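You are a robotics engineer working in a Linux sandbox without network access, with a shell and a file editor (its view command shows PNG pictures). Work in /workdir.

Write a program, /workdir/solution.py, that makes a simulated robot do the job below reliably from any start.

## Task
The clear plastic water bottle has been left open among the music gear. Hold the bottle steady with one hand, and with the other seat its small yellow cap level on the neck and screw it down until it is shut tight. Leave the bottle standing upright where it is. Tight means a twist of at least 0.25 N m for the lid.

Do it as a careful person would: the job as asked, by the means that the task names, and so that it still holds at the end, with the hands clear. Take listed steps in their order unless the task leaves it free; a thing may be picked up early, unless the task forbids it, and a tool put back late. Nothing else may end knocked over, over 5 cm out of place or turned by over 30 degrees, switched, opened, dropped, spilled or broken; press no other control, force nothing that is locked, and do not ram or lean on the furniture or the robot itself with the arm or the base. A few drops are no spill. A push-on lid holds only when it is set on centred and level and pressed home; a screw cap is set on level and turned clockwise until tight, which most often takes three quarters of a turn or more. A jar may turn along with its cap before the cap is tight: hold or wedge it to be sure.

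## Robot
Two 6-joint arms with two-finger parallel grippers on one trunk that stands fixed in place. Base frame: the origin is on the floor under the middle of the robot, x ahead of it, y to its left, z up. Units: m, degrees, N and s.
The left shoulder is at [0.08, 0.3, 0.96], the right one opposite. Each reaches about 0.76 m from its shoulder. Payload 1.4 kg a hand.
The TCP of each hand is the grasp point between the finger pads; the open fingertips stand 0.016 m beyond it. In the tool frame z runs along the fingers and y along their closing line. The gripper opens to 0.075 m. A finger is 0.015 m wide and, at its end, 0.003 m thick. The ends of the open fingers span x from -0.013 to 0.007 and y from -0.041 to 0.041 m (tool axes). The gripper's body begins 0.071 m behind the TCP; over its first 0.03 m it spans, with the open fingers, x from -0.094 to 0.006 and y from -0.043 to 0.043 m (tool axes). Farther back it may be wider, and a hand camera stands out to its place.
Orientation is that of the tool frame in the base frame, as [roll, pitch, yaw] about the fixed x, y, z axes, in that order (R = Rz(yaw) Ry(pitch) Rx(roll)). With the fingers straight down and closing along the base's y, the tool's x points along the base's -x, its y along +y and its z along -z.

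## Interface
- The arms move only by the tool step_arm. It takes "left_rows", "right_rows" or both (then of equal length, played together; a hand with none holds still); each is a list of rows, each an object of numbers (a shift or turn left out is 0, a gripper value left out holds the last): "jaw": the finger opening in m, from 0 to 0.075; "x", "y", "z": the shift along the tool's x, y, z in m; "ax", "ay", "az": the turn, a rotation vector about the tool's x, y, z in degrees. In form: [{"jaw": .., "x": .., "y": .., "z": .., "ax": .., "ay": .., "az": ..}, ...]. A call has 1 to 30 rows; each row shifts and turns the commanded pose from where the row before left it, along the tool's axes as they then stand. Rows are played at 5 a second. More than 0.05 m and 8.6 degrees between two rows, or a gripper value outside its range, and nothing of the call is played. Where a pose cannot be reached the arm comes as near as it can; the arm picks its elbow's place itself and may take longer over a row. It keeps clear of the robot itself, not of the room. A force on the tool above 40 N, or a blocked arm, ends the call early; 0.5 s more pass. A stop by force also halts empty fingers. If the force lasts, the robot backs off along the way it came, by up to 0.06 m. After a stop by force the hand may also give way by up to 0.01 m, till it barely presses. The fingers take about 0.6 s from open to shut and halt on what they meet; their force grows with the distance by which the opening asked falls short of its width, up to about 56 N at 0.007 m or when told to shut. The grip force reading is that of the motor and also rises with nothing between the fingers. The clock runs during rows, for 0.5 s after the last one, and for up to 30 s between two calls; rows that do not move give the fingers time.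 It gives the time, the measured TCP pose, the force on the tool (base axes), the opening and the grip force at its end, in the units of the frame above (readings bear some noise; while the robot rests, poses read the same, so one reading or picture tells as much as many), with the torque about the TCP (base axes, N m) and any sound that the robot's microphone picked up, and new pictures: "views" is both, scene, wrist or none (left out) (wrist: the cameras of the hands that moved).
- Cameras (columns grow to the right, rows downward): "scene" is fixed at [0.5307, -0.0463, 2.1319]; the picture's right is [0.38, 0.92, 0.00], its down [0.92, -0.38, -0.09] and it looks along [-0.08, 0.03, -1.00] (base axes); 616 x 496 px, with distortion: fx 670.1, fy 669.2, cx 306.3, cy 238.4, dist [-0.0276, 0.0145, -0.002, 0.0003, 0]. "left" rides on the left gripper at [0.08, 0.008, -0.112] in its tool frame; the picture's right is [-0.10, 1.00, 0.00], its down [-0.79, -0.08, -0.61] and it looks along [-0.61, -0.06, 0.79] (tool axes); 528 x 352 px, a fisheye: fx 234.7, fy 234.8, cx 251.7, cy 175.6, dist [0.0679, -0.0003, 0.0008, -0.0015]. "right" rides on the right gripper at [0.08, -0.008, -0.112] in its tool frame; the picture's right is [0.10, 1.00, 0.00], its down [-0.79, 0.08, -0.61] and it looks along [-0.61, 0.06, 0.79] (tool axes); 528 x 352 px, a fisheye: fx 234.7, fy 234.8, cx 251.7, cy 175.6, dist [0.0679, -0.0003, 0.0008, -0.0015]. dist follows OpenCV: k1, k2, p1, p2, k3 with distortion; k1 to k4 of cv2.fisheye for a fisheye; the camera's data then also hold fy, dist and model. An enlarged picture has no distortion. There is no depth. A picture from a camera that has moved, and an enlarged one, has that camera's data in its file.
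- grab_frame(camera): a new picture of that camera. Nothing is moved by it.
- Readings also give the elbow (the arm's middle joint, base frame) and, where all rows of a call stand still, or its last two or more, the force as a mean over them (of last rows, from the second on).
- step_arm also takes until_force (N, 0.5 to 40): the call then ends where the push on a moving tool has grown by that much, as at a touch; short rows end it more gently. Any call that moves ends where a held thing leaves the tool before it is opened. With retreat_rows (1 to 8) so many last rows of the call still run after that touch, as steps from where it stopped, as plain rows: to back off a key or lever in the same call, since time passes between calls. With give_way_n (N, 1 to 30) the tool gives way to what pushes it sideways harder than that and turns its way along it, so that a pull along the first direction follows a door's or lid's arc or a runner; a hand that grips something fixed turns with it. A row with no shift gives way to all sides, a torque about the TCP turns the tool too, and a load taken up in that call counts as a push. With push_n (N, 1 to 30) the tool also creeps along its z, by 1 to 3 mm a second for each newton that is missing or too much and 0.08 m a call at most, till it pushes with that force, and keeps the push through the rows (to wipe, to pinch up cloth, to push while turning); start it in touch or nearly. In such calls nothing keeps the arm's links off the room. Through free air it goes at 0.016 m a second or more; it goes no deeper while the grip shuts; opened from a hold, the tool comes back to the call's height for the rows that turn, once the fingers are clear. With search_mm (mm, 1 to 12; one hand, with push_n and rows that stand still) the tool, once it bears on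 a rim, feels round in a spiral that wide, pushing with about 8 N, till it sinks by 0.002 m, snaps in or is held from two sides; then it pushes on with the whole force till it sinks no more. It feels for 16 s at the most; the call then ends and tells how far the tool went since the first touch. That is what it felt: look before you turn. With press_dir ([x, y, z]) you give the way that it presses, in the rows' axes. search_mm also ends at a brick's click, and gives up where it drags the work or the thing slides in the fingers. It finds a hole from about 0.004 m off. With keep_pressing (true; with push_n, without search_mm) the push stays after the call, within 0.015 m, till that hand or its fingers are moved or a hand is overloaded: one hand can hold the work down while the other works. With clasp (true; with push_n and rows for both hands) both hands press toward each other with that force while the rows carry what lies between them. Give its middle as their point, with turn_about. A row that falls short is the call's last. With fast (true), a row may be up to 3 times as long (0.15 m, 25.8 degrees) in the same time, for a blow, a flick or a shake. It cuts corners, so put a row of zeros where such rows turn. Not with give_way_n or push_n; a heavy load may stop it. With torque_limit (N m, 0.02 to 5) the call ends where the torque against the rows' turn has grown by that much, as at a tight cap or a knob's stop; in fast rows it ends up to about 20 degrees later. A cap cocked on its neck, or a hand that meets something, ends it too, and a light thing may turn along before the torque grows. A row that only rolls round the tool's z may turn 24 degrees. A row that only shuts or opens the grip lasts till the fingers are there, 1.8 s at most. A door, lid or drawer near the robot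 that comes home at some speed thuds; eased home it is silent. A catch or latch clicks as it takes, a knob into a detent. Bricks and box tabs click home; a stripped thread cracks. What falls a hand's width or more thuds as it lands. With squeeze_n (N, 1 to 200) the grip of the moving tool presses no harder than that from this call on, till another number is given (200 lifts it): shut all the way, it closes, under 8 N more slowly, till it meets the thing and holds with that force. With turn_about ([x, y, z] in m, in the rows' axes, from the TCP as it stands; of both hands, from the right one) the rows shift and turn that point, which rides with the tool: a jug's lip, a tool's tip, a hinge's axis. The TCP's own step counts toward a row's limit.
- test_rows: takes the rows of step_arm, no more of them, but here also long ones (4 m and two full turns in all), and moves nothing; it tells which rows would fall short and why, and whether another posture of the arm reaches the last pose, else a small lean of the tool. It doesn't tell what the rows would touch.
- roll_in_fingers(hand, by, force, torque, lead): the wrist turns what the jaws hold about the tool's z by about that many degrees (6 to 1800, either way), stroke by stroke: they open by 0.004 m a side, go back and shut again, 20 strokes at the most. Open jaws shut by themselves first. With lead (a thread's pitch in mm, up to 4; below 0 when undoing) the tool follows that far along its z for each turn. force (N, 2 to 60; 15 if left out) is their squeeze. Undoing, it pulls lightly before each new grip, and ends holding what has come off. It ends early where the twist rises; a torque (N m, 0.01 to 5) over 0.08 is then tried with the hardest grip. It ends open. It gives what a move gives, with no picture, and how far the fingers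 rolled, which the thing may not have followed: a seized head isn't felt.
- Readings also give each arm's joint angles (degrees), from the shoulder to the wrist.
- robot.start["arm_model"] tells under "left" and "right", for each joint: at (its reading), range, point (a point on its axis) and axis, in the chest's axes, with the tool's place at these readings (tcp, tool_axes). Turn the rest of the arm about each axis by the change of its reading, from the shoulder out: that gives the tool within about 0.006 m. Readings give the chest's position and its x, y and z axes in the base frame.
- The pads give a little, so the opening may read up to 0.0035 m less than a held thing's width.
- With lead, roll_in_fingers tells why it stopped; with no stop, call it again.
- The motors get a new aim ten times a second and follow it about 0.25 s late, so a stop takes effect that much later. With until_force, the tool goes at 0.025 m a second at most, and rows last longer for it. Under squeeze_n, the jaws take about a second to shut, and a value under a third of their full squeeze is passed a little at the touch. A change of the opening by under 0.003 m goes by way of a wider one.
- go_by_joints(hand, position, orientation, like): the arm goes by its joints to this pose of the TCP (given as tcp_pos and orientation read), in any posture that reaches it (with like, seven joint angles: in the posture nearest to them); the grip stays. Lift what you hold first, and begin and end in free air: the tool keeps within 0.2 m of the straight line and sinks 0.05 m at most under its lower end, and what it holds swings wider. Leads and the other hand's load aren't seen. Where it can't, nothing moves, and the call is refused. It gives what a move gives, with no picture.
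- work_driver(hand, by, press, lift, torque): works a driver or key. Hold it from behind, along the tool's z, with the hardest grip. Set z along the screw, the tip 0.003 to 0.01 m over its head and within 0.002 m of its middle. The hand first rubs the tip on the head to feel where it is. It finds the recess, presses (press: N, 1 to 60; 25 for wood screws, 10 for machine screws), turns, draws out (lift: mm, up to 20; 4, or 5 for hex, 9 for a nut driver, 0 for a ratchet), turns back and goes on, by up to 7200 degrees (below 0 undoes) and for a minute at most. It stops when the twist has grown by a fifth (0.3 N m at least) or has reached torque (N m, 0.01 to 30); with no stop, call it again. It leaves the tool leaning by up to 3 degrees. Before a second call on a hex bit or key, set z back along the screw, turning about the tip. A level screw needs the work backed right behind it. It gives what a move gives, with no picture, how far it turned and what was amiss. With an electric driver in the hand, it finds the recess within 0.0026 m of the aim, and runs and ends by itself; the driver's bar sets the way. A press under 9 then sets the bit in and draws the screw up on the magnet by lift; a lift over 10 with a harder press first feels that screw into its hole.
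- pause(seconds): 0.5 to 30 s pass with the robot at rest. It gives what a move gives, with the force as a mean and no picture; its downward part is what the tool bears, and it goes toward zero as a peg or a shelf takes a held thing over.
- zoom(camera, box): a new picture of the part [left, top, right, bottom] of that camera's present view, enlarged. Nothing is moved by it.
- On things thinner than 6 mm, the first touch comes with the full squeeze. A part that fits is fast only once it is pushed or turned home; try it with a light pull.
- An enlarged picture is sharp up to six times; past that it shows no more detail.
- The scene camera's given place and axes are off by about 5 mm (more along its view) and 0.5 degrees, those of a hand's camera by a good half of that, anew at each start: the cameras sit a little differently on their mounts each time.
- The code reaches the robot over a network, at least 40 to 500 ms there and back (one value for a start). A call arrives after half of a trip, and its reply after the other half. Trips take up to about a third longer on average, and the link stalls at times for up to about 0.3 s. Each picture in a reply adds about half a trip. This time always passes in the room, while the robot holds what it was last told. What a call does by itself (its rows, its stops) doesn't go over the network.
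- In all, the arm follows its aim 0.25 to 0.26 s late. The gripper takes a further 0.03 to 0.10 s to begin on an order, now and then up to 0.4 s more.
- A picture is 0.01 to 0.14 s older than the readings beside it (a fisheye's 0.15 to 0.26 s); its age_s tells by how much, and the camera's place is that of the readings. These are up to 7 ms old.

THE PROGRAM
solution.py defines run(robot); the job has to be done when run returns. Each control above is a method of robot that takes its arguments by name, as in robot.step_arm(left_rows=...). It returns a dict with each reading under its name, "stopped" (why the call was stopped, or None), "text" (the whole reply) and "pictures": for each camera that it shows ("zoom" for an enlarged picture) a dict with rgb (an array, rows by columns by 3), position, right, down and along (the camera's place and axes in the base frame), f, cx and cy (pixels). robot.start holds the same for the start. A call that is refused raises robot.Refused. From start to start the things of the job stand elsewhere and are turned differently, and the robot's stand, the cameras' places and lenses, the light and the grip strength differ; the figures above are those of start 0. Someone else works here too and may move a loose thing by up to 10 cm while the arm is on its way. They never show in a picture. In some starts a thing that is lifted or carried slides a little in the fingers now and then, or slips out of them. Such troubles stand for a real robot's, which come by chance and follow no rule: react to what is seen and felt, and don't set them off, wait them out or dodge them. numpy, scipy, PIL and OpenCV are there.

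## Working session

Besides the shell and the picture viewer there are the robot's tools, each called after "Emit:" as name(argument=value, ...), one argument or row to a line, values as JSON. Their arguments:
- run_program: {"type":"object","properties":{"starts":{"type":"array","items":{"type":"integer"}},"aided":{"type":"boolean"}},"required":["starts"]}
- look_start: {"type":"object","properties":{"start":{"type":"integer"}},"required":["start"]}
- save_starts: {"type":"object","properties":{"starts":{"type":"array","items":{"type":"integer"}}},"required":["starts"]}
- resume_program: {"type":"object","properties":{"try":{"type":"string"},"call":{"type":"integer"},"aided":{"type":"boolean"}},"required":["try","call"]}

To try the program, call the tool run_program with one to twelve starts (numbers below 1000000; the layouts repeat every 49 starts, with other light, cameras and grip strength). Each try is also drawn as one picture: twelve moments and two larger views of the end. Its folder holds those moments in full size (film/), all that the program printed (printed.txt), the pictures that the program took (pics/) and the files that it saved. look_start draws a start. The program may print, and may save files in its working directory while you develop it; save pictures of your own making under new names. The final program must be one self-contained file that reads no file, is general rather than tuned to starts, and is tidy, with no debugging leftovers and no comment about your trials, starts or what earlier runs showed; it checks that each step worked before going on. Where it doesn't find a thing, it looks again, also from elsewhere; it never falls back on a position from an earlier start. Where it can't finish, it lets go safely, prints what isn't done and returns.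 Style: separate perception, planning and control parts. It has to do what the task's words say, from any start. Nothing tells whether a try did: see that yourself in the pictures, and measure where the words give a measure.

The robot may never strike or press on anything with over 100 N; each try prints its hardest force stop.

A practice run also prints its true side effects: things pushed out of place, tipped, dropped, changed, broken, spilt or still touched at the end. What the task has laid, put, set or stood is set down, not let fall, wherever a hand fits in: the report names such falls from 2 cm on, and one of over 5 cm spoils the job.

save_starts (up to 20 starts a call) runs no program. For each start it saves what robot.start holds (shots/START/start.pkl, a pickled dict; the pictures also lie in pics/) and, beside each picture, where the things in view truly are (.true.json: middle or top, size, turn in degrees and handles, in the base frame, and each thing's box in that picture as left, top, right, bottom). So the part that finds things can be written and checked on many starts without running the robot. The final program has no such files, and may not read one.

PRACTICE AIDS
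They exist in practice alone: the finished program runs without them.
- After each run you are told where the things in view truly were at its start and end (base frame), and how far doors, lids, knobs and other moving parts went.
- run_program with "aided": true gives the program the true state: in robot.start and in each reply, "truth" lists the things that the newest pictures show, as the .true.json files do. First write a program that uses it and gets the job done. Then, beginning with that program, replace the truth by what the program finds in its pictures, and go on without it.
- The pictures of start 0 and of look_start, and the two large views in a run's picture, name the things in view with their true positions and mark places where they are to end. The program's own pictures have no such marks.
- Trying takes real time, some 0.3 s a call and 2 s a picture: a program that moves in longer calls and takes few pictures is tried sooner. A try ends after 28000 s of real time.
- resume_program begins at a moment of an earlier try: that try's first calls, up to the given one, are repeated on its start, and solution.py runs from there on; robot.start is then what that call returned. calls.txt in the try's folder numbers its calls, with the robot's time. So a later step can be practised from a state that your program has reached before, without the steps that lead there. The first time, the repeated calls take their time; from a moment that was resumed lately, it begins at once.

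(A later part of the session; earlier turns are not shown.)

```bash
cd /workdir && wc -l solution.py && diff solution.py dev/safe_051.py; python3 -c "import ast;ast.parse(open('solution.py').read())"; ls
```

```text
1489 solution.py
1075,1076d1074
<         if not self.cap_on and not grips(self.capper, CAP_GAPS):
<             raise Trouble("the cap has slipped from the fingers")
1379,1380d1376
<         if not grips(self.holder, BOTTLE_GAPS):
<             raise Trouble("the bottle is no longer held")
1469c1465
<     """Tell whether a step worked, and say why if it did not. A fit that breaks down counts as a setback too."""
---
>     """Tell whether a step worked, and say why if it did not."""
1472c1468
<     except (Trouble, ValueError, cv2.error) as trouble:
---
>     except Trouble as trouble:
__pycache__
dev
pics
runs
shots
solution.py
src
start0
```

Emit:
run_program(
  starts=[142067,878492,185673,451305,728823,901068,209738,578965,865228,105242,663505,949972],
)

```text
start 142067: the program ran to its end; ended at 341 s after 221 calls; force stops 0; side effects: none; picture: runs/052_start142067/film.png
truly, at the start (base frame, m): water bottle middle [0.532, 0.054, 0.856], turned 97.0 degrees; tape record key middle [0.514, 0.412, 0.793], slid to -0.0 (shut 0.0, open 0.002); tape play key middle [0.537, 0.39, 0.793], slid to -0.0 (shut 0.0, open 0.002); tape rewind key middle [0.559, 0.367, 0.793], slid to -0.0 (shut 0.0, open 0.002); tape stop key middle [0.582, 0.344, 0.793], slid to -0.0 (shut 0.0, open 0.002); cassette middle [0.424, 0.509, 0.756], turned -37.0 degrees; tape recorder lid middle [0.606, 0.436, 0.807], turned to -0.0 degrees (shut 0.0, open 100.0); tape recorder middle [0.622, 0.453, 0.778], turned -45.0 degrees; cassette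 middle [0.491, 0.576, 0.756], turned -46.0 degrees; velvet record brush middle [0.7, 0.233, 0.763], turned -35.0 degrees; sponge middle [0.301, 0.612, 0.766]; marker pen middle [0.732, 0.371, 0.759], turned 40.0 degrees; top desk drawers desk drawer middle [0.495, 0.255, 0.504], slid to 0.0 (shut 0.0, open 0.385); cassette middle [0.559, 0.643, 0.756], turned -55.0 degrees; rechargeable battery middle [0.34, 0.681, 0.757], turned -5.0 degrees; lid middle [0.686, 0.021, 0.756], turned -45.0 degrees
truly, at the end (base frame, m): water bottle middle [0.534, 0.053, 0.856], turned 97.0 degrees; lid middle [0.534, 0.053, 0.96], turned 88.0 degrees; tape record key middle [0.514, 0.412, 0.793], slid to -0.0 (shut 0.0, open 0.002); tape play key middle [0.537, 0.39, 0.793], slid to -0.0 (shut 0.0, open 0.002); tape rewind key middle [0.559, 0.367, 0.793], slid to -0.0 (shut 0.0, open 0.002); tape stop key middle [0.582, 0.344, 0.793], slid to -0.0 (shut 0.0, open 0.002); tape recorder lid middle [0.606, 0.436, 0.807], turned to -0.0 degrees (shut 0.0, open 100.0); cassette middle [0.424, 0.509, 0.756], turned -37.0 degrees; tape recorder middle [0.622, 0.453, 0.778], turned -45.0 degrees
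truly, parts that move: tape record key slides from 0 (shut) to 2 (open) mm: -0 at the start, -0 to -0 on the way, -0 at the end; tape play key slides from 0 (shut) to 2 (open) mm: -0 at the start, -0 to -0 on the way, -0 at the end; tape rewind key slides from 0 (shut) to 2 (open) mm: -0 at the start, -0 to -0 on the way, -0 at the end; tape stop key slides from 0 (shut) to 2 (open) mm: -0 at the start, -0 to -0 on the way, -0 at the end; tape recorder lid turns from 0 (shut) to 100 (open) degrees: -0 at the start, -0 to -0 on the way, -0 at the end; top desk drawers desk drawer slides from 0 (shut) to 385 (open) mm: 0 at the start, 0 to 0 on the way, 0 at the end; speed switch slides from 0 (shut) to 30 (open) mm: 0 at the start, 0 to 0 on the way, 0 at the end; platter turns from 0 (shut) to 360 (open) degrees: -0 at the start, -0 to -0 on the way, -0 at the end
The cap is screwed on tight.
The bottle stands free.

start 878492: the program ran to its end; ended at 391 s after 240 calls; force stops 0; side effects: none; picture: runs/052_start878492/film.png
truly, at the start (base frame, m): water bottle middle [0.582, -0.117, 0.856], turned 126.0 degrees; tape record key middle [0.479, 0.306, 0.793], slid to -0.0 (shut 0.0, open 0.002); tape play key middle [0.501, 0.284, 0.793], slid to -0.0 (shut 0.0, open 0.002); tape rewind key middle [0.524, 0.261, 0.793], slid to -0.0 (shut 0.0, open 0.002); cassette middle [0.389, 0.403, 0.756], turned -37.0 degrees; tape stop key middle [0.547, 0.238, 0.793], slid to -0.0 (shut 0.0, open 0.002); tape recorder lid middle [0.57, 0.33, 0.807], turned to -0.0 degrees (shut 0.0, open 100.0); cassette middle [0.456, 0.47, 0.756], turned -46.0 degrees; tape recorder middle [0.587, 0.346, 0.778], turned -45.0 degrees; sponge middle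 [0.265, 0.506, 0.766]; cassette middle [0.523, 0.537, 0.756], turned -55.0 degrees; rechargeable battery middle [0.304, 0.575, 0.757], turned -5.0 degrees; marker pen middle [0.696, 0.265, 0.759], turned 40.0 degrees; velvet record brush middle [0.665, 0.127, 0.763], turned -35.0 degrees; rechargeable battery middle [0.324, 0.621, 0.757], turned -35.0 degrees; lid middle [0.651, -0.085, 0.756], turned -45.0 degrees
truly, at the end (base frame, m): water bottle middle [0.581, -0.118, 0.856], turned 125.0 degrees; lid middle [0.581, -0.118, 0.96], turned 109.0 degrees; tape record key middle [0.479, 0.306, 0.793], slid to -0.0 (shut 0.0, open 0.002); tape play key middle [0.501, 0.284, 0.793], slid to -0.0 (shut 0.0, open 0.002); tape rewind key middle [0.524, 0.261, 0.793], slid to -0.0 (shut 0.0, open 0.002); tape stop key middle [0.547, 0.238, 0.793], slid to -0.0 (shut 0.0, open 0.002); tape recorder lid middle [0.57, 0.33, 0.807], turned to -0.0 degrees (shut 0.0, open 100.0); cassette middle [0.389, 0.403, 0.756], turned -37.0 degrees; tape recorder middle [0.587, 0.346, 0.778], turned -45.0 degrees; cassette middle [0.456, 0.47, 0.756], turned -46.0 degrees; sponge middle [0.265, 0.506, 0.766]; velvet record brush middle [0.665, 0.127, 0.763], turned -35.0 degrees
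truly, parts that move: tape record key slides from 0 (shut) to 2 (open) mm: -0 at the start, -0 to -0 on the way, -0 at the end; tape play key slides from 0 (shut) to 2 (open) mm: -0 at the start, -0 to -0 on the way, -0 at the end; tape rewind key slides from 0 (shut) to 2 (open) mm: -0 at the start, -0 to -0 on the way, -0 at the end; tape stop key slides from 0 (shut) to 2 (open) mm: -0 at the start, -0 to -0 on the way, -0 at the end; tape recorder lid turns from 0 (shut) to 100 (open) degrees: -0 at the start, -0 to -0 on the way, -0 at the end; speed switch slides from 0 (shut) to 30 (open) mm: 0 at the start, 0 to 0 on the way, 0 at the end; platter turns from 0 (shut) to 360 (open) degrees: -0 at the start, -0 to -0 on the way, -0 at the end; record player volume knob turns from -140 (shut) to 140 (open) degrees: -140 at the start, -140 to -140 on the way, -140 at the end
The cap is screwed on tight.
The bottle stands free.

start 185673: the program ran to its end; ended at 232 s after 190 calls; force stops 0; side effects: none; picture: runs/052_start185673/film.png
truly, at the start (base frame, m): water bottle middle [0.476, 0.155, 0.856], turned -78.0 degrees; tape play key middle [0.466, 0.39, 0.793], slid to -0.0 (shut 0.0, open 0.002); tape rewind key middle [0.489, 0.367, 0.793], slid to -0.0 (shut 0.0, open 0.002); tape record key middle [0.443, 0.412, 0.793], slid to -0.0 (shut 0.0, open 0.002); tape stop key middle [0.511, 0.344, 0.793], slid to -0.0 (shut 0.0, open 0.002); tape recorder lid middle [0.535, 0.436, 0.807], turned to -0.0 degrees (shut 0.0, open 100.0); tape recorder middle [0.552, 0.453, 0.778], turned -45.0 degrees; cassette middle [0.354, 0.509, 0.756], turned -37.0 degrees; velvet record brush middle [0.629, 0.233, 0.763], turned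 -35.0 degrees; marker pen middle [0.661, 0.371, 0.759], turned 40.0 degrees; cassette middle [0.421, 0.576, 0.756], turned -46.0 degrees; sponge middle [0.23, 0.612, 0.766]; cassette middle [0.488, 0.643, 0.756], turned -55.0 degrees; lid middle [0.615, 0.021, 0.756], turned -45.0 degrees; top desk drawers desk drawer middle [0.425, 0.255, 0.504], slid to 0.0 (shut 0.0, open 0.385); rechargeable battery middle [0.269, 0.681, 0.757], turned -5.0 degrees
truly, at the end (base frame, m): water bottle middle [0.475, 0.154, 0.856], turned -79.0 degrees; lid middle [0.475, 0.154, 0.96], turned 90.0 degrees; tape rewind key middle [0.489, 0.367, 0.793], slid to -0.0 (shut 0.0, open 0.002); tape play key middle [0.466, 0.39, 0.793], slid to -0.0 (shut 0.0, open 0.002); tape stop key middle [0.511, 0.344, 0.793], slid to -0.0 (shut 0.0, open 0.002); tape record key middle [0.443, 0.412, 0.793], slid to -0.0 (shut 0.0, open 0.002); tape recorder lid middle [0.535, 0.436, 0.807], turned to -0.0 degrees (shut 0.0, open 100.0); cassette middle [0.354, 0.509, 0.756], turned -37.0 degrees; tape recorder middle [0.552, 0.453, 0.778], turned -45.0 degrees; velvet record brush middle [0.629, 0.233, 0.763], turned -35.0 degrees
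truly, parts that move: tape play key slides from 0 (shut) to 2 (open) mm: -0 at the start, -0 to -0 on the way, -0 at the end; tape rewind key slides from 0 (shut) to 2 (open) mm: -0 at the start, -0 to -0 on the way, -0 at the end; tape record key slides from 0 (shut) to 2 (open) mm: -0 at the start, -0 to -0 on the way, -0 at the end; tape stop key slides from 0 (shut) to 2 (open) mm: -0 at the start, -0 to -0 on the way, -0 at the end; tape recorder lid turns from 0 (shut) to 100 (open) degrees: -0 at the start, -0 to -0 on the way, -0 at the end; top desk drawers desk drawer slides from 0 (shut) to 385 (open) mm: 0 at the start, 0 to 0 on the way, 0 at the end; record player start key slides from 0 (shut) to 2 (open) mm: -0 at the start, -0 to -0 on the way, -0 at the end; platter turns from 0 (shut) to 360 (open) degrees: -0 at the start, -0 to -0 on the way, -0 at the end
The cap is screwed on tight.
The bottle stands free.

start 451305: the program ran to its end; ended at 284 s after 184 calls; force stops 0; side effects: none; picture: runs/052_start451305/film.png
truly, at the start (base frame, m): water bottle middle [0.505, 0.03, 0.856], turned -175.0 degrees; tape record key middle [0.514, 0.342, 0.793], slid to -0.0 (shut 0.0, open 0.002); tape play key middle [0.537, 0.319, 0.793], slid to -0.0 (shut 0.0, open 0.002); tape rewind key middle [0.559, 0.296, 0.793], slid to -0.0 (shut 0.0, open 0.002); cassette middle [0.424, 0.438, 0.756], turned -37.0 degrees; tape stop key middle [0.582, 0.274, 0.793], slid to -0.0 (shut 0.0, open 0.002); tape recorder lid middle [0.606, 0.365, 0.807], turned to -0.0 degrees (shut 0.0, open 100.0); cassette middle [0.491, 0.506, 0.756], turned -46.0 degrees; tape recorder middle [0.622, 0.382, 0.778], turned -45.0 degrees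; sponge middle [0.301, 0.541, 0.766]; rechargeable battery middle [0.34, 0.61, 0.757], turned -5.0 degrees; cassette middle [0.559, 0.573, 0.756], turned -55.0 degrees; velvet record brush middle [0.7, 0.163, 0.763], turned -35.0 degrees; marker pen middle [0.732, 0.301, 0.759], turned 40.0 degrees; rechargeable battery middle [0.36, 0.656, 0.757], turned -35.0 degrees; lid middle [0.686, -0.049, 0.756], turned -45.0 degrees
truly, at the end (base frame, m): water bottle middle [0.501, 0.026, 0.856], turned 175.0 degrees; lid middle [0.501, 0.026, 0.96], turned 95.0 degrees; tape record key middle [0.514, 0.342, 0.793], slid to -0.0 (shut 0.0, open 0.002); tape play key middle [0.537, 0.319, 0.793], slid to -0.0 (shut 0.0, open 0.002); tape rewind key middle [0.559, 0.296, 0.793], slid to -0.0 (shut 0.0, open 0.002); tape stop key middle [0.582, 0.274, 0.793], slid to -0.0 (shut 0.0, open 0.002); cassette middle [0.424, 0.438, 0.756], turned -37.0 degrees; tape recorder lid middle [0.606, 0.365, 0.807], turned to -0.0 degrees (shut 0.0, open 100.0); tape recorder middle [0.622, 0.382, 0.778], turned -45.0 degrees; sponge middle [0.301, 0.541, 0.766]; cassette middle [0.491, 0.506, 0.756], turned -46.0 degrees
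truly, parts that move: tape record key slides from 0 (shut) to 2 (open) mm: -0 at the start, -0 to -0 on the way, -0 at the end; tape play key slides from 0 (shut) to 2 (open) mm: -0 at the start, -0 to -0 on the way, -0 at the end; tape rewind key slides from 0 (shut) to 2 (open) mm: -0 at the start, -0 to -0 on the way, -0 at the end; tape stop key slides from 0 (shut) to 2 (open) mm: -0 at the start, -0 to -0 on the way, -0 at the end; tape recorder lid turns from 0 (shut) to 100 (open) degrees: -0 at the start, -0 to -0 on the way, -0 at the end; speed switch slides from 0 (shut) to 30 (open) mm: 0 at the start, 0 to 0 on the way, 0 at the end; record player start key slides from 0 (shut) to 2 (open) mm: -0 at the start, -0 to -0 on the way, -0 at the end; platter turns from 0 (shut) to 360 (open) degrees: -0 at the start, -0 to -0 on the way, -0 at the end
The cap is screwed on tight.
The bottle stands free.

start 728823: the program ran to its end; ended at 242 s after 193 calls; force stops 0; side effects: none; picture: runs/052_start728823/film.png
truly, at the start (base frame, m): water bottle middle [0.526, 0.102, 0.856], turned -90.0 degrees; tape record key middle [0.479, 0.377, 0.793], slid to -0.0 (shut 0.0, open 0.002); tape play key middle [0.501, 0.354, 0.793], slid to -0.0 (shut 0.0, open 0.002); tape rewind key middle [0.524, 0.332, 0.793], slid to -0.0 (shut 0.0, open 0.002); tape stop key middle [0.547, 0.309, 0.793], slid to -0.0 (shut 0.0, open 0.002); tape recorder lid middle [0.57, 0.401, 0.807], turned to -0.0 degrees (shut 0.0, open 100.0); cassette middle [0.389, 0.474, 0.756], turned -37.0 degrees; tape recorder middle [0.587, 0.417, 0.778], turned -45.0 degrees; cassette middle [0.456, 0.541, 0.756], turned -46.0 degrees; velvet record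 brush middle [0.665, 0.198, 0.763], turned -35.0 degrees; sponge middle [0.265, 0.576, 0.766]; marker pen middle [0.696, 0.336, 0.759], turned 40.0 degrees; cassette middle [0.523, 0.608, 0.756], turned -55.0 degrees; rechargeable battery middle [0.304, 0.645, 0.757], turned -5.0 degrees; top desk drawers desk drawer middle [0.46, 0.22, 0.504], slid to 0.0 (shut 0.0, open 0.385); lid middle [0.651, -0.014, 0.756], turned -45.0 degrees
truly, at the end (base frame, m): water bottle middle [0.523, 0.097, 0.856], turned -94.0 degrees; lid middle [0.523, 0.097, 0.96], turned 89.0 degrees; tape record key middle [0.479, 0.377, 0.793], slid to -0.0 (shut 0.0, open 0.002); tape play key middle [0.501, 0.354, 0.793], slid to -0.0 (shut 0.0, open 0.002); tape rewind key middle [0.524, 0.332, 0.793], slid to -0.0 (shut 0.0, open 0.002); tape stop key middle [0.547, 0.309, 0.793], slid to -0.0 (shut 0.0, open 0.002); tape recorder lid middle [0.57, 0.401, 0.807], turned to -0.0 degrees (shut 0.0, open 100.0); cassette middle [0.389, 0.474, 0.756], turned -37.0 degrees; tape recorder middle [0.587, 0.417, 0.778], turned -45.0 degrees; velvet record brush middle [0.665, 0.198, 0.763], turned -35.0 degrees; cassette middle [0.456, 0.541, 0.756], turned -46.0 degrees
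truly, parts that move: tape record key slides from 0 (shut) to 2 (open) mm: -0 at the start, -0 to -0 on the way, -0 at the end; tape play key slides from 0 (shut) to 2 (open) mm: -0 at the start, -0 to -0 on the way, -0 at the end; tape rewind key slides from 0 (shut) to 2 (open) mm: -0 at the start, -0 to -0 on the way, -0 at the end; tape stop key slides from 0 (shut) to 2 (open) mm: -0 at the start, -0 to -0 on the way, -0 at the end; tape recorder lid turns from 0 (shut) to 100 (open) degrees: -0 at the start, -0 to -0 on the way, -0 at the end; top desk drawers desk drawer slides from 0 (shut) to 385 (open) mm: 0 at the start, 0 to 0 on the way, 0 at the end; speed switch slides from 0 (shut) to 30 (open) mm: 0 at the start, 0 to 0 on the way, 0 at the end; platter turns from 0 (shut) to 360 (open) degrees: -0 at the start, -0 to -0 on the way, -0 at the end
The cap is screwed on tight.
The bottle stands free.

start 901068: the program ran to its end; ended at 342 s after 274 calls; force stops 0; side effects: none; picture: runs/052_start901068/film.png
truly, at the start (base frame, m): water bottle middle [0.561, -0.064, 0.856], turned 144.0 degrees; tape play key middle [0.501, 0.354, 0.793], slid to -0.0 (shut 0.0, open 0.002); tape rewind key middle [0.524, 0.332, 0.793], slid to -0.0 (shut 0.0, open 0.002); tape stop key middle [0.547, 0.309, 0.793], slid to -0.0 (shut 0.0, open 0.002); tape recorder lid middle [0.57, 0.401, 0.807], turned to -0.0 degrees (shut 0.0, open 100.0); cassette middle [0.389, 0.474, 0.756], turned -37.0 degrees; tape recorder middle [0.587, 0.417, 0.778], turned -45.0 degrees; cassette middle [0.456, 0.541, 0.756], turned -46.0 degrees; velvet record brush middle [0.665, 0.198, 0.763], turned -35.0 degrees; marker pen middle [0.696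, 0.336, 0.759], turned 40.0 degrees; sponge middle [0.265, 0.576, 0.766]; cassette middle [0.523, 0.608, 0.756], turned -55.0 degrees; rechargeable battery middle [0.304, 0.645, 0.757], turned -5.0 degrees; top desk drawers desk drawer middle [0.46, 0.22, 0.504], slid to 0.0 (shut 0.0, open 0.385); lid middle [0.651, -0.014, 0.756], turned -45.0 degrees; rechargeable battery middle [0.324, 0.691, 0.757], turned -35.0 degrees
truly, at the end (base frame, m): water bottle middle [0.565, -0.068, 0.856], turned 144.0 degrees; lid middle [0.565, -0.068, 0.96], turned 95.0 degrees; tape record key middle [0.479, 0.377, 0.793], slid to -0.0 (shut 0.0, open 0.002); tape play key middle [0.501, 0.354, 0.793], slid to -0.0 (shut 0.0, open 0.002); tape rewind key middle [0.524, 0.332, 0.793], slid to -0.0 (shut 0.0, open 0.002); tape stop key middle [0.547, 0.309, 0.793], slid to -0.0 (shut 0.0, open 0.002); tape recorder lid middle [0.57, 0.401, 0.807], turned to -0.0 degrees (shut 0.0, open 100.0); cassette middle [0.389, 0.474, 0.756], turned -37.0 degrees; tape recorder middle [0.587, 0.417, 0.778], turned -45.0 degrees; velvet record brush middle [0.665, 0.198, 0.763], turned -35.0 degrees; cassette middle [0.456, 0.541, 0.756], turned -46.0 degrees; sponge middle [0.265, 0.576, 0.766]
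truly, parts that move: tape play key slides from 0 (shut) to 2 (open) mm: -0 at the start, -0 to -0 on the way, -0 at the end; tape rewind key slides from 0 (shut) to 2 (open) mm: -0 at the start, -0 to -0 on the way, -0 at the end; tape stop key slides from 0 (shut) to 2 (open) mm: -0 at the start, -0 to -0 on the way, -0 at the end; tape recorder lid turns from 0 (shut) to 100 (open) degrees: -0 at the start, -0 to -0 on the way, -0 at the end; top desk drawers desk drawer slides from 0 (shut) to 385 (open) mm: 0 at the start, 0 to 0 on the way, 0 at the end; speed switch slides from 0 (shut) to 30 (open) mm: 0 at the start, 0 to 0 on the way, 0 at the end; platter turns from 0 (shut) to 360 (open) degrees: -0 at the start, -0 to -0 on the way, -0 at the end; record player start key slides from 0 (shut) to 2 (open) mm: -0 at the start, -0 to -0 on the way, -0 at the end
The cap is screwed on tight.
The bottle stands free.

start 209738: the program ran to its end; ended at 248 s after 196 calls; force stops 0; side effects: none; picture: runs/052_start209738/film.png
truly, at the start (base frame, m): water bottle middle [0.532, 0.096, 0.856], turned 37.0 degrees; tape record key middle [0.479, 0.377, 0.793], slid to -0.0 (shut 0.0, open 0.002); tape play key middle [0.501, 0.354, 0.793], slid to -0.0 (shut 0.0, open 0.002); tape rewind key middle [0.524, 0.332, 0.793], slid to -0.0 (shut 0.0, open 0.002); tape stop key middle [0.547, 0.309, 0.793], slid to -0.0 (shut 0.0, open 0.002); tape recorder lid middle [0.57, 0.401, 0.807], turned to -0.0 degrees (shut 0.0, open 100.0); cassette middle [0.389, 0.474, 0.756], turned -37.0 degrees; tape recorder middle [0.587, 0.417, 0.778], turned -45.0 degrees; cassette middle [0.456, 0.541, 0.756], turned -46.0 degrees; velvet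 record brush middle [0.665, 0.198, 0.763], turned -35.0 degrees; marker pen middle [0.696, 0.336, 0.759], turned 40.0 degrees; sponge middle [0.265, 0.576, 0.766]; cassette middle [0.523, 0.608, 0.756], turned -55.0 degrees; rechargeable battery middle [0.304, 0.645, 0.757], turned -5.0 degrees; top desk drawers desk drawer middle [0.46, 0.22, 0.504], slid to 0.0 (shut 0.0, open 0.385); lid middle [0.651, -0.014, 0.756], turned -45.0 degrees
truly, at the end (base frame, m): water bottle middle [0.533, 0.097, 0.856], turned 35.0 degrees; lid middle [0.533, 0.097, 0.96], turned 89.0 degrees; tape record key middle [0.479, 0.377, 0.793], slid to -0.0 (shut 0.0, open 0.002); tape play key middle [0.501, 0.354, 0.793], slid to -0.0 (shut 0.0, open 0.002); tape rewind key middle [0.524, 0.332, 0.793], slid to -0.0 (shut 0.0, open 0.002); tape stop key middle [0.547, 0.309, 0.793], slid to -0.0 (shut 0.0, open 0.002); tape recorder lid middle [0.57, 0.401, 0.807], turned to -0.0 degrees (shut 0.0, open 100.0); cassette middle [0.389, 0.474, 0.756], turned -37.0 degrees; tape recorder middle [0.587, 0.417, 0.778], turned -45.0 degrees; velvet record brush middle [0.665, 0.198, 0.763], turned -35.0 degrees; cassette middle [0.456, 0.541, 0.756], turned -46.0 degrees
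truly, parts that move: tape record key slides from 0 (shut) to 2 (open) mm: -0 at the start, -0 to -0 on the way, -0 at the end; tape play key slides from 0 (shut) to 2 (open) mm: -0 at the start, -0 to -0 on the way, -0 at the end; tape rewind key slides from 0 (shut) to 2 (open) mm: -0 at the start, -0 to -0 on the way, -0 at the end; tape stop key slides from 0 (shut) to 2 (open) mm: -0 at the start, -0 to -0 on the way, -0 at the end; tape recorder lid turns from 0 (shut) to 100 (open) degrees: -0 at the start, -0 to -0 on the way, -0 at the end; top desk drawers desk drawer slides from 0 (shut) to 385 (open) mm: 0 at the start, 0 to 0 on the way, 0 at the end; speed switch slides from 0 (shut) to 30 (open) mm: 0 at the start, 0 to 0 on the way, 0 at the end; record player start key slides from 0 (shut) to 2 (open) mm: -0 at the start, -0 to -0 on the way, -0 at the end
The cap is screwed on tight.
The bottle stands free.

start 578965: the program ran to its end; ended at 346 s after 295 calls; force stops 0; side effects: none; picture: runs/052_start578965/film.png
truly, at the start (base frame, m): water bottle middle [0.473, 0.083, 0.856], turned -101.0 degrees; tape record key middle [0.514, 0.412, 0.793], slid to -0.0 (shut 0.0, open 0.002); tape play key middle [0.537, 0.39, 0.793], slid to -0.0 (shut 0.0, open 0.002); tape rewind key middle [0.559, 0.367, 0.793], slid to -0.0 (shut 0.0, open 0.002); tape stop key middle [0.582, 0.344, 0.793], slid to -0.0 (shut 0.0, open 0.002); cassette middle [0.424, 0.509, 0.756], turned -37.0 degrees; tape recorder lid middle [0.606, 0.436, 0.807], turned to -0.0 degrees (shut 0.0, open 100.0); tape recorder middle [0.622, 0.453, 0.778], turned -45.0 degrees; cassette middle [0.491, 0.576, 0.756], turned -46.0 degrees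; velvet record brush middle [0.7, 0.233, 0.763], turned -35.0 degrees; sponge middle [0.301, 0.612, 0.766]; marker pen middle [0.732, 0.371, 0.759], turned 40.0 degrees; cassette middle [0.559, 0.643, 0.756], turned -55.0 degrees; top desk drawers desk drawer middle [0.495, 0.255, 0.504], slid to 0.0 (shut 0.0, open 0.385); rechargeable battery middle [0.34, 0.681, 0.757], turned -5.0 degrees; lid middle [0.686, 0.021, 0.756], turned -45.0 degrees
truly, at the end (base frame, m): water bottle middle [0.472, 0.081, 0.856], turned -101.0 degrees; lid middle [0.472, 0.081, 0.96], turned 89.0 degrees; tape record key middle [0.514, 0.412, 0.793], slid to -0.0 (shut 0.0, open 0.002); tape play key middle [0.537, 0.39, 0.793], slid to -0.0 (shut 0.0, open 0.002); tape rewind key middle [0.559, 0.367, 0.793], slid to -0.0 (shut 0.0, open 0.002); tape stop key middle [0.582, 0.344, 0.793], slid to -0.0 (shut 0.0, open 0.002); tape recorder lid middle [0.606, 0.436, 0.807], turned to -0.0 degrees (shut 0.0, open 100.0); cassette middle [0.424, 0.509, 0.756], turned -37.0 degrees
truly, parts that move: tape record key slides from 0 (shut) to 2 (open) mm: -0 at the start, -0 to -0 on the way, -0 at the end; tape play key slides from 0 (shut) to 2 (open) mm: -0 at the start, -0 to -0 on the way, -0 at the end; tape rewind key slides from 0 (shut) to 2 (open) mm: -0 at the start, -0 to -0 on the way, -0 at the end; tape stop key slides from 0 (shut) to 2 (open) mm: -0 at the start, -0 to -0 on the way, -0 at the end; tape recorder lid turns from 0 (shut) to 100 (open) degrees: -0 at the start, -0 to -0 on the way, -0 at the end; top desk drawers desk drawer slides from 0 (shut) to 385 (open) mm: 0 at the start, 0 to 0 on the way, 0 at the end; platter turns from 0 (shut) to 360 (open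) degrees: -0 at the start, -0 to -0 on the way, -0 at the end; record player volume knob turns from -140 (shut) to 140 (open) degrees: -140 at the start, -140 to -140 on the way, -140 at the end
Setback: the cap lies too far for this pinch of the left hand.
Setback: the cap lies too far for this pinch of the left hand.
The cap is screwed on tight.
The bottle stands free.

start 865228: the program ran to its end; ended at 320 s after 269 calls; force stops 0; side effects: none; picture: runs/052_start865228/film.png
truly, at the start (base frame, m): water bottle middle [0.594, 0.059, 0.856], turned -143.0 degrees; tape record key middle [0.479, 0.377, 0.793], slid to -0.0 (shut 0.0, open 0.002); tape play key middle [0.501, 0.354, 0.793], slid to -0.0 (shut 0.0, open 0.002); tape rewind key middle [0.524, 0.332, 0.793], slid to -0.0 (shut 0.0, open 0.002); tape stop key middle [0.547, 0.309, 0.793], slid to -0.0 (shut 0.0, open 0.002); tape recorder lid middle [0.57, 0.401, 0.807], turned to -0.0 degrees (shut 0.0, open 100.0); cassette middle [0.389, 0.474, 0.756], turned -37.0 degrees; tape recorder middle [0.587, 0.417, 0.778], turned -45.0 degrees; cassette middle [0.456, 0.541, 0.756], turned -46.0 degrees; velvet record brush middle [0.665, 0.198, 0.763], turned -35.0 degrees; marker pen middle [0.696, 0.336, 0.759], turned 40.0 degrees; sponge middle [0.265, 0.576, 0.766]; cassette middle [0.523, 0.608, 0.756], turned -55.0 degrees; rechargeable battery middle [0.304, 0.645, 0.757], turned -5.0 degrees; top desk drawers desk drawer middle [0.46, 0.22, 0.504], slid to 0.0 (shut 0.0, open 0.385); lid middle [0.651, -0.014, 0.756], turned -45.0 degrees
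truly, at the end (base frame, m): water bottle middle [0.594, 0.058, 0.856], turned -143.0 degrees; lid middle [0.594, 0.058, 0.96], turned 31.0 degrees; tape record key middle [0.479, 0.377, 0.793], slid to -0.0 (shut 0.0, open 0.002); tape play key middle [0.501, 0.354, 0.793], slid to -0.0 (shut 0.0, open 0.002); tape rewind key middle [0.524, 0.332, 0.793], slid to -0.0 (shut 0.0, open 0.002); tape stop key middle [0.547, 0.309, 0.793], slid to -0.0 (shut 0.0, open 0.002); tape recorder lid middle [0.57, 0.401, 0.807], turned to -0.0 degrees (shut 0.0, open 100.0); cassette middle [0.389, 0.474, 0.756], turned -37.0 degrees; tape recorder middle [0.587, 0.417, 0.778], turned -45.0 degrees; velvet record brush middle [0.665, 0.198, 0.763], turned -35.0 degrees; cassette middle [0.456, 0.541, 0.756], turned -46.0 degrees
truly, parts that move: tape record key slides from 0 (shut) to 2 (open) mm: -0 at the start, -0 to -0 on the way, -0 at the end; tape play key slides from 0 (shut) to 2 (open) mm: -0 at the start, -0 to -0 on the way, -0 at the end; tape rewind key slides from 0 (shut) to 2 (open) mm: -0 at the start, -0 to -0 on the way, -0 at the end; tape stop key slides from 0 (shut) to 2 (open) mm: -0 at the start, -0 to -0 on the way, -0 at the end; tape recorder lid turns from 0 (shut) to 100 (open) degrees: -0 at the start, -0 to -0 on the way, -0 at the end; top desk drawers desk drawer slides from 0 (shut) to 385 (open) mm: 0 at the start, 0 to 0 on the way, 0 at the end; speed switch slides from 0 (shut) to 30 (open) mm: 0 at the start, 0 to 0 on the way, 0 at the end; record player start key slides from 0 (shut) to 2 (open) mm: -0 at the start, -0 to -0 on the way, -0 at the end
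The cap is screwed on tight.
The bottle stands free.

start 105242: the program ran to its end; ended at 209 s after 169 calls; force stops 0; side effects: none; picture: runs/052_start105242/film.png
truly, at the start (base frame, m): water bottle middle [0.561, 0.109, 0.856], turned 62.0 degrees; tape record key middle [0.514, 0.412, 0.793], slid to -0.0 (shut 0.0, open 0.002); tape play key middle [0.537, 0.39, 0.793], slid to -0.0 (shut 0.0, open 0.002); tape rewind key middle [0.559, 0.367, 0.793], slid to -0.0 (shut 0.0, open 0.002); tape stop key middle [0.582, 0.344, 0.793], slid to -0.0 (shut 0.0, open 0.002); cassette middle [0.424, 0.509, 0.756], turned -37.0 degrees; tape recorder lid middle [0.606, 0.436, 0.807], turned to -0.0 degrees (shut 0.0, open 100.0); tape recorder middle [0.622, 0.453, 0.778], turned -45.0 degrees; cassette middle [0.491, 0.576, 0.756], turned -46.0 degrees; velvet record brush middle [0.7, 0.233, 0.763], turned -35.0 degrees; sponge middle [0.301, 0.612, 0.766]; marker pen middle [0.732, 0.371, 0.759], turned 40.0 degrees; top desk drawers desk drawer middle [0.495, 0.255, 0.504], slid to 0.0 (shut 0.0, open 0.385); cassette middle [0.559, 0.643, 0.756], turned -55.0 degrees; rechargeable battery middle [0.34, 0.681, 0.757], turned -5.0 degrees; lid middle [0.686, 0.021, 0.756], turned -45.0 degrees
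truly, at the end (base frame, m): water bottle middle [0.563, 0.108, 0.856], turned 61.0 degrees; lid middle [0.563, 0.108, 0.96], turned 39.0 degrees; tape record key middle [0.514, 0.412, 0.793], slid to -0.0 (shut 0.0, open 0.002); tape play key middle [0.537, 0.39, 0.793], slid to -0.0 (shut 0.0, open 0.002); tape rewind key middle [0.559, 0.367, 0.793], slid to -0.0 (shut 0.0, open 0.002); tape stop key middle [0.582, 0.344, 0.793], slid to -0.0 (shut 0.0, open 0.002); tape recorder lid middle [0.606, 0.436, 0.807], turned to -0.0 degrees (shut 0.0, open 100.0); cassette middle [0.424, 0.509, 0.756], turned -37.0 degrees; tape recorder middle [0.622, 0.453, 0.778], turned -45.0 degrees
truly, parts that move: tape record key slides from 0 (shut) to 2 (open) mm: -0 at the start, -0 to -0 on the way, -0 at the end; tape play key slides from 0 (shut) to 2 (open) mm: -0 at the start, -0 to -0 on the way, -0 at the end; tape rewind key slides from 0 (shut) to 2 (open) mm: -0 at the start, -0 to -0 on the way, -0 at the end; tape stop key slides from 0 (shut) to 2 (open) mm: -0 at the start, -0 to -0 on the way, -0 at the end; tape recorder lid turns from 0 (shut) to 100 (open) degrees: -0 at the start, -0 to -0 on the way, -0 at the end; top desk drawers desk drawer slides from 0 (shut) to 385 (open) mm: 0 at the start, 0 to 0 on the way, 0 at the end; speed switch slides from 0 (shut) to 30 (open) mm: 0 at the start, 0 to 0 on the way, 0 at the end; record player start key slides from 0 (shut) to 2 (open) mm: -0 at the start, -0 to -0 on the way, -0 at the end
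The cap is screwed on tight.
The bottle stands free.

start 663505: the program ran to its end; ended at 309 s after 195 calls; force stops 0; side effects: none; picture: runs/052_start663505/film.png
truly, at the start (base frame, m): water bottle middle [0.506, 0.126, 0.856], turned -32.0 degrees; tape play key middle [0.466, 0.39, 0.793], slid to -0.0 (shut 0.0, open 0.002); tape rewind key middle [0.489, 0.367, 0.793], slid to -0.0 (shut 0.0, open 0.002); tape record key middle [0.443, 0.412, 0.793], slid to -0.0 (shut 0.0, open 0.002); tape stop key middle [0.511, 0.344, 0.793], slid to -0.0 (shut 0.0, open 0.002); tape recorder lid middle [0.535, 0.436, 0.807], turned to -0.0 degrees (shut 0.0, open 100.0); tape recorder middle [0.552, 0.453, 0.778], turned -45.0 degrees; cassette middle [0.354, 0.509, 0.756], turned -37.0 degrees; velvet record brush middle [0.629, 0.233, 0.763], turned -35.0 degrees; marker pen middle [0.661, 0.371, 0.759], turned 40.0 degrees; cassette middle [0.421, 0.576, 0.756], turned -46.0 degrees; sponge middle [0.23, 0.612, 0.766]; cassette middle [0.488, 0.643, 0.756], turned -55.0 degrees; lid middle [0.615, 0.021, 0.756], turned -45.0 degrees; top desk drawers desk drawer middle [0.425, 0.255, 0.504], slid to 0.0 (shut 0.0, open 0.385); rechargeable battery middle [0.269, 0.681, 0.757], turned -5.0 degrees
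truly, at the end (base frame, m): water bottle middle [0.507, 0.125, 0.856], turned -35.0 degrees; lid middle [0.507, 0.125, 0.96], turned 84.0 degrees; tape rewind key middle [0.489, 0.367, 0.793], slid to -0.0 (shut 0.0, open 0.002); tape play key middle [0.466, 0.39, 0.793], slid to -0.0 (shut 0.0, open 0.002); tape stop key middle [0.511, 0.344, 0.793], slid to -0.0 (shut 0.0, open 0.002); tape record key middle [0.443, 0.412, 0.793], slid to -0.0 (shut 0.0, open 0.002); tape recorder lid middle [0.535, 0.436, 0.807], turned to -0.0 degrees (shut 0.0, open 100.0); cassette middle [0.354, 0.509, 0.756], turned -37.0 degrees; tape recorder middle [0.552, 0.453, 0.778], turned -45.0 degrees; velvet record brush middle [0.629, 0.233, 0.763], turned -35.0 degrees
truly, parts that move: tape play key slides from 0 (shut) to 2 (open) mm: -0 at the start, -0 to -0 on the way, -0 at the end; tape rewind key slides from 0 (shut) to 2 (open) mm: -0 at the start, -0 to -0 on the way, -0 at the end; tape record key slides from 0 (shut) to 2 (open) mm: -0 at the start, -0 to -0 on the way, -0 at the end; tape stop key slides from 0 (shut) to 2 (open) mm: -0 at the start, -0 to -0 on the way, -0 at the end; tape recorder lid turns from 0 (shut) to 100 (open) degrees: -0 at the start, -0 to -0 on the way, -0 at the end; top desk drawers desk drawer slides from 0 (shut) to 385 (open) mm: 0 at the start, 0 to 0 on the way, 0 at the end; speed switch slides from 0 (shut) to 30 (open) mm: 0 at the start, 0 to 0 on the way, 0 at the end; record player start key slides from 0 (shut) to 2 (open) mm: -0 at the start, -0 to -0 on the way, -0 at the end
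The cap is screwed on tight.
The bottle stands free.

start 949972: the program ran to its end; ended at 279 s after 187 calls; force stops 0; side effects: none; picture: runs/052_start949972/film.png
truly, at the start (base frame, m): water bottle middle [0.508, -0.064, 0.856], turned 105.0 degrees; tape record key middle [0.479, 0.377, 0.793], slid to -0.0 (shut 0.0, open 0.002); tape play key middle [0.501, 0.354, 0.793], slid to -0.0 (shut 0.0, open 0.002); tape rewind key middle [0.524, 0.332, 0.793], slid to -0.0 (shut 0.0, open 0.002); tape stop key middle [0.547, 0.309, 0.793], slid to -0.0 (shut 0.0, open 0.002); tape recorder lid middle [0.57, 0.401, 0.807], turned to -0.0 degrees (shut 0.0, open 100.0); cassette middle [0.389, 0.474, 0.756], turned -37.0 degrees; tape recorder middle [0.587, 0.417, 0.778], turned -45.0 degrees; cassette middle [0.456, 0.541, 0.756], turned -46.0 degrees; velvet record brush middle [0.665, 0.198, 0.763], turned -35.0 degrees; marker pen middle [0.696, 0.336, 0.759], turned 40.0 degrees; sponge middle [0.265, 0.576, 0.766]; cassette middle [0.523, 0.608, 0.756], turned -55.0 degrees; rechargeable battery middle [0.304, 0.645, 0.757], turned -5.0 degrees; top desk drawers desk drawer middle [0.46, 0.22, 0.504], slid to 0.0 (shut 0.0, open 0.385); lid middle [0.651, -0.014, 0.756], turned -45.0 degrees
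truly, at the end (base frame, m): water bottle middle [0.513, -0.067, 0.856], turned 100.0 degrees; lid middle [0.513, -0.067, 0.96], turned 55.0 degrees; tape record key middle [0.479, 0.377, 0.793], slid to -0.0 (shut 0.0, open 0.002); tape play key middle [0.501, 0.354, 0.793], slid to -0.0 (shut 0.0, open 0.002); tape rewind key middle [0.524, 0.332, 0.793], slid to -0.0 (shut 0.0, open 0.002); tape stop key middle [0.547, 0.309, 0.793], slid to -0.0 (shut 0.0, open 0.002); tape recorder lid middle [0.57, 0.401, 0.807], turned to -0.0 degrees (shut 0.0, open 100.0); cassette middle [0.389, 0.474, 0.756], turned -37.0 degrees; tape recorder middle [0.587, 0.417, 0.778], turned -45.0 degrees; velvet record brush middle [0.665, 0.198, 0.763], turned -35.0 degrees; cassette middle [0.456, 0.541, 0.756], turned -46.0 degrees
truly, parts that move: tape record key slides from 0 (shut) to 2 (open) mm: -0 at the start, -0 to -0 on the way, -0 at the end; tape play key slides from 0 (shut) to 2 (open) mm: -0 at the start, -0 to -0 on the way, -0 at the end; tape rewind key slides from 0 (shut) to 2 (open) mm: -0 at the start, -0 to -0 on the way, -0 at the end; tape stop key slides from 0 (shut) to 2 (open) mm: -0 at the start, -0 to -0 on the way, -0 at the end; tape recorder lid turns from 0 (shut) to 100 (open) degrees: -0 at the start, -0 to -0 on the way, -0 at the end; top desk drawers desk drawer slides from 0 (shut) to 385 (open) mm: 0 at the start, 0 to 0 on the way, 0 at the end; speed switch slides from 0 (shut) to 30 (open) mm: 0 at the start, 0 to 0 on the way, 0 at the end; platter turns from 0 (shut) to 360 (open) degrees: -0 at the start, -0 to -0 on the way, -0 at the end
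The cap is screwed on tight.
The bottle stands free.
```

```bash
cd /workdir && cp solution.py dev/safe_052.py && rm -rf dev/src_052 && cp -r src dev/src_052 && ls runs | tail -14
```

```text
051_start865759
051_start97993
052_start105242
052_start142067
052_start185673
052_start209738
052_start451305
052_start578965
052_start663505
052_start728823
052_start865228
052_start878492
052_start901068
052_start949972
```

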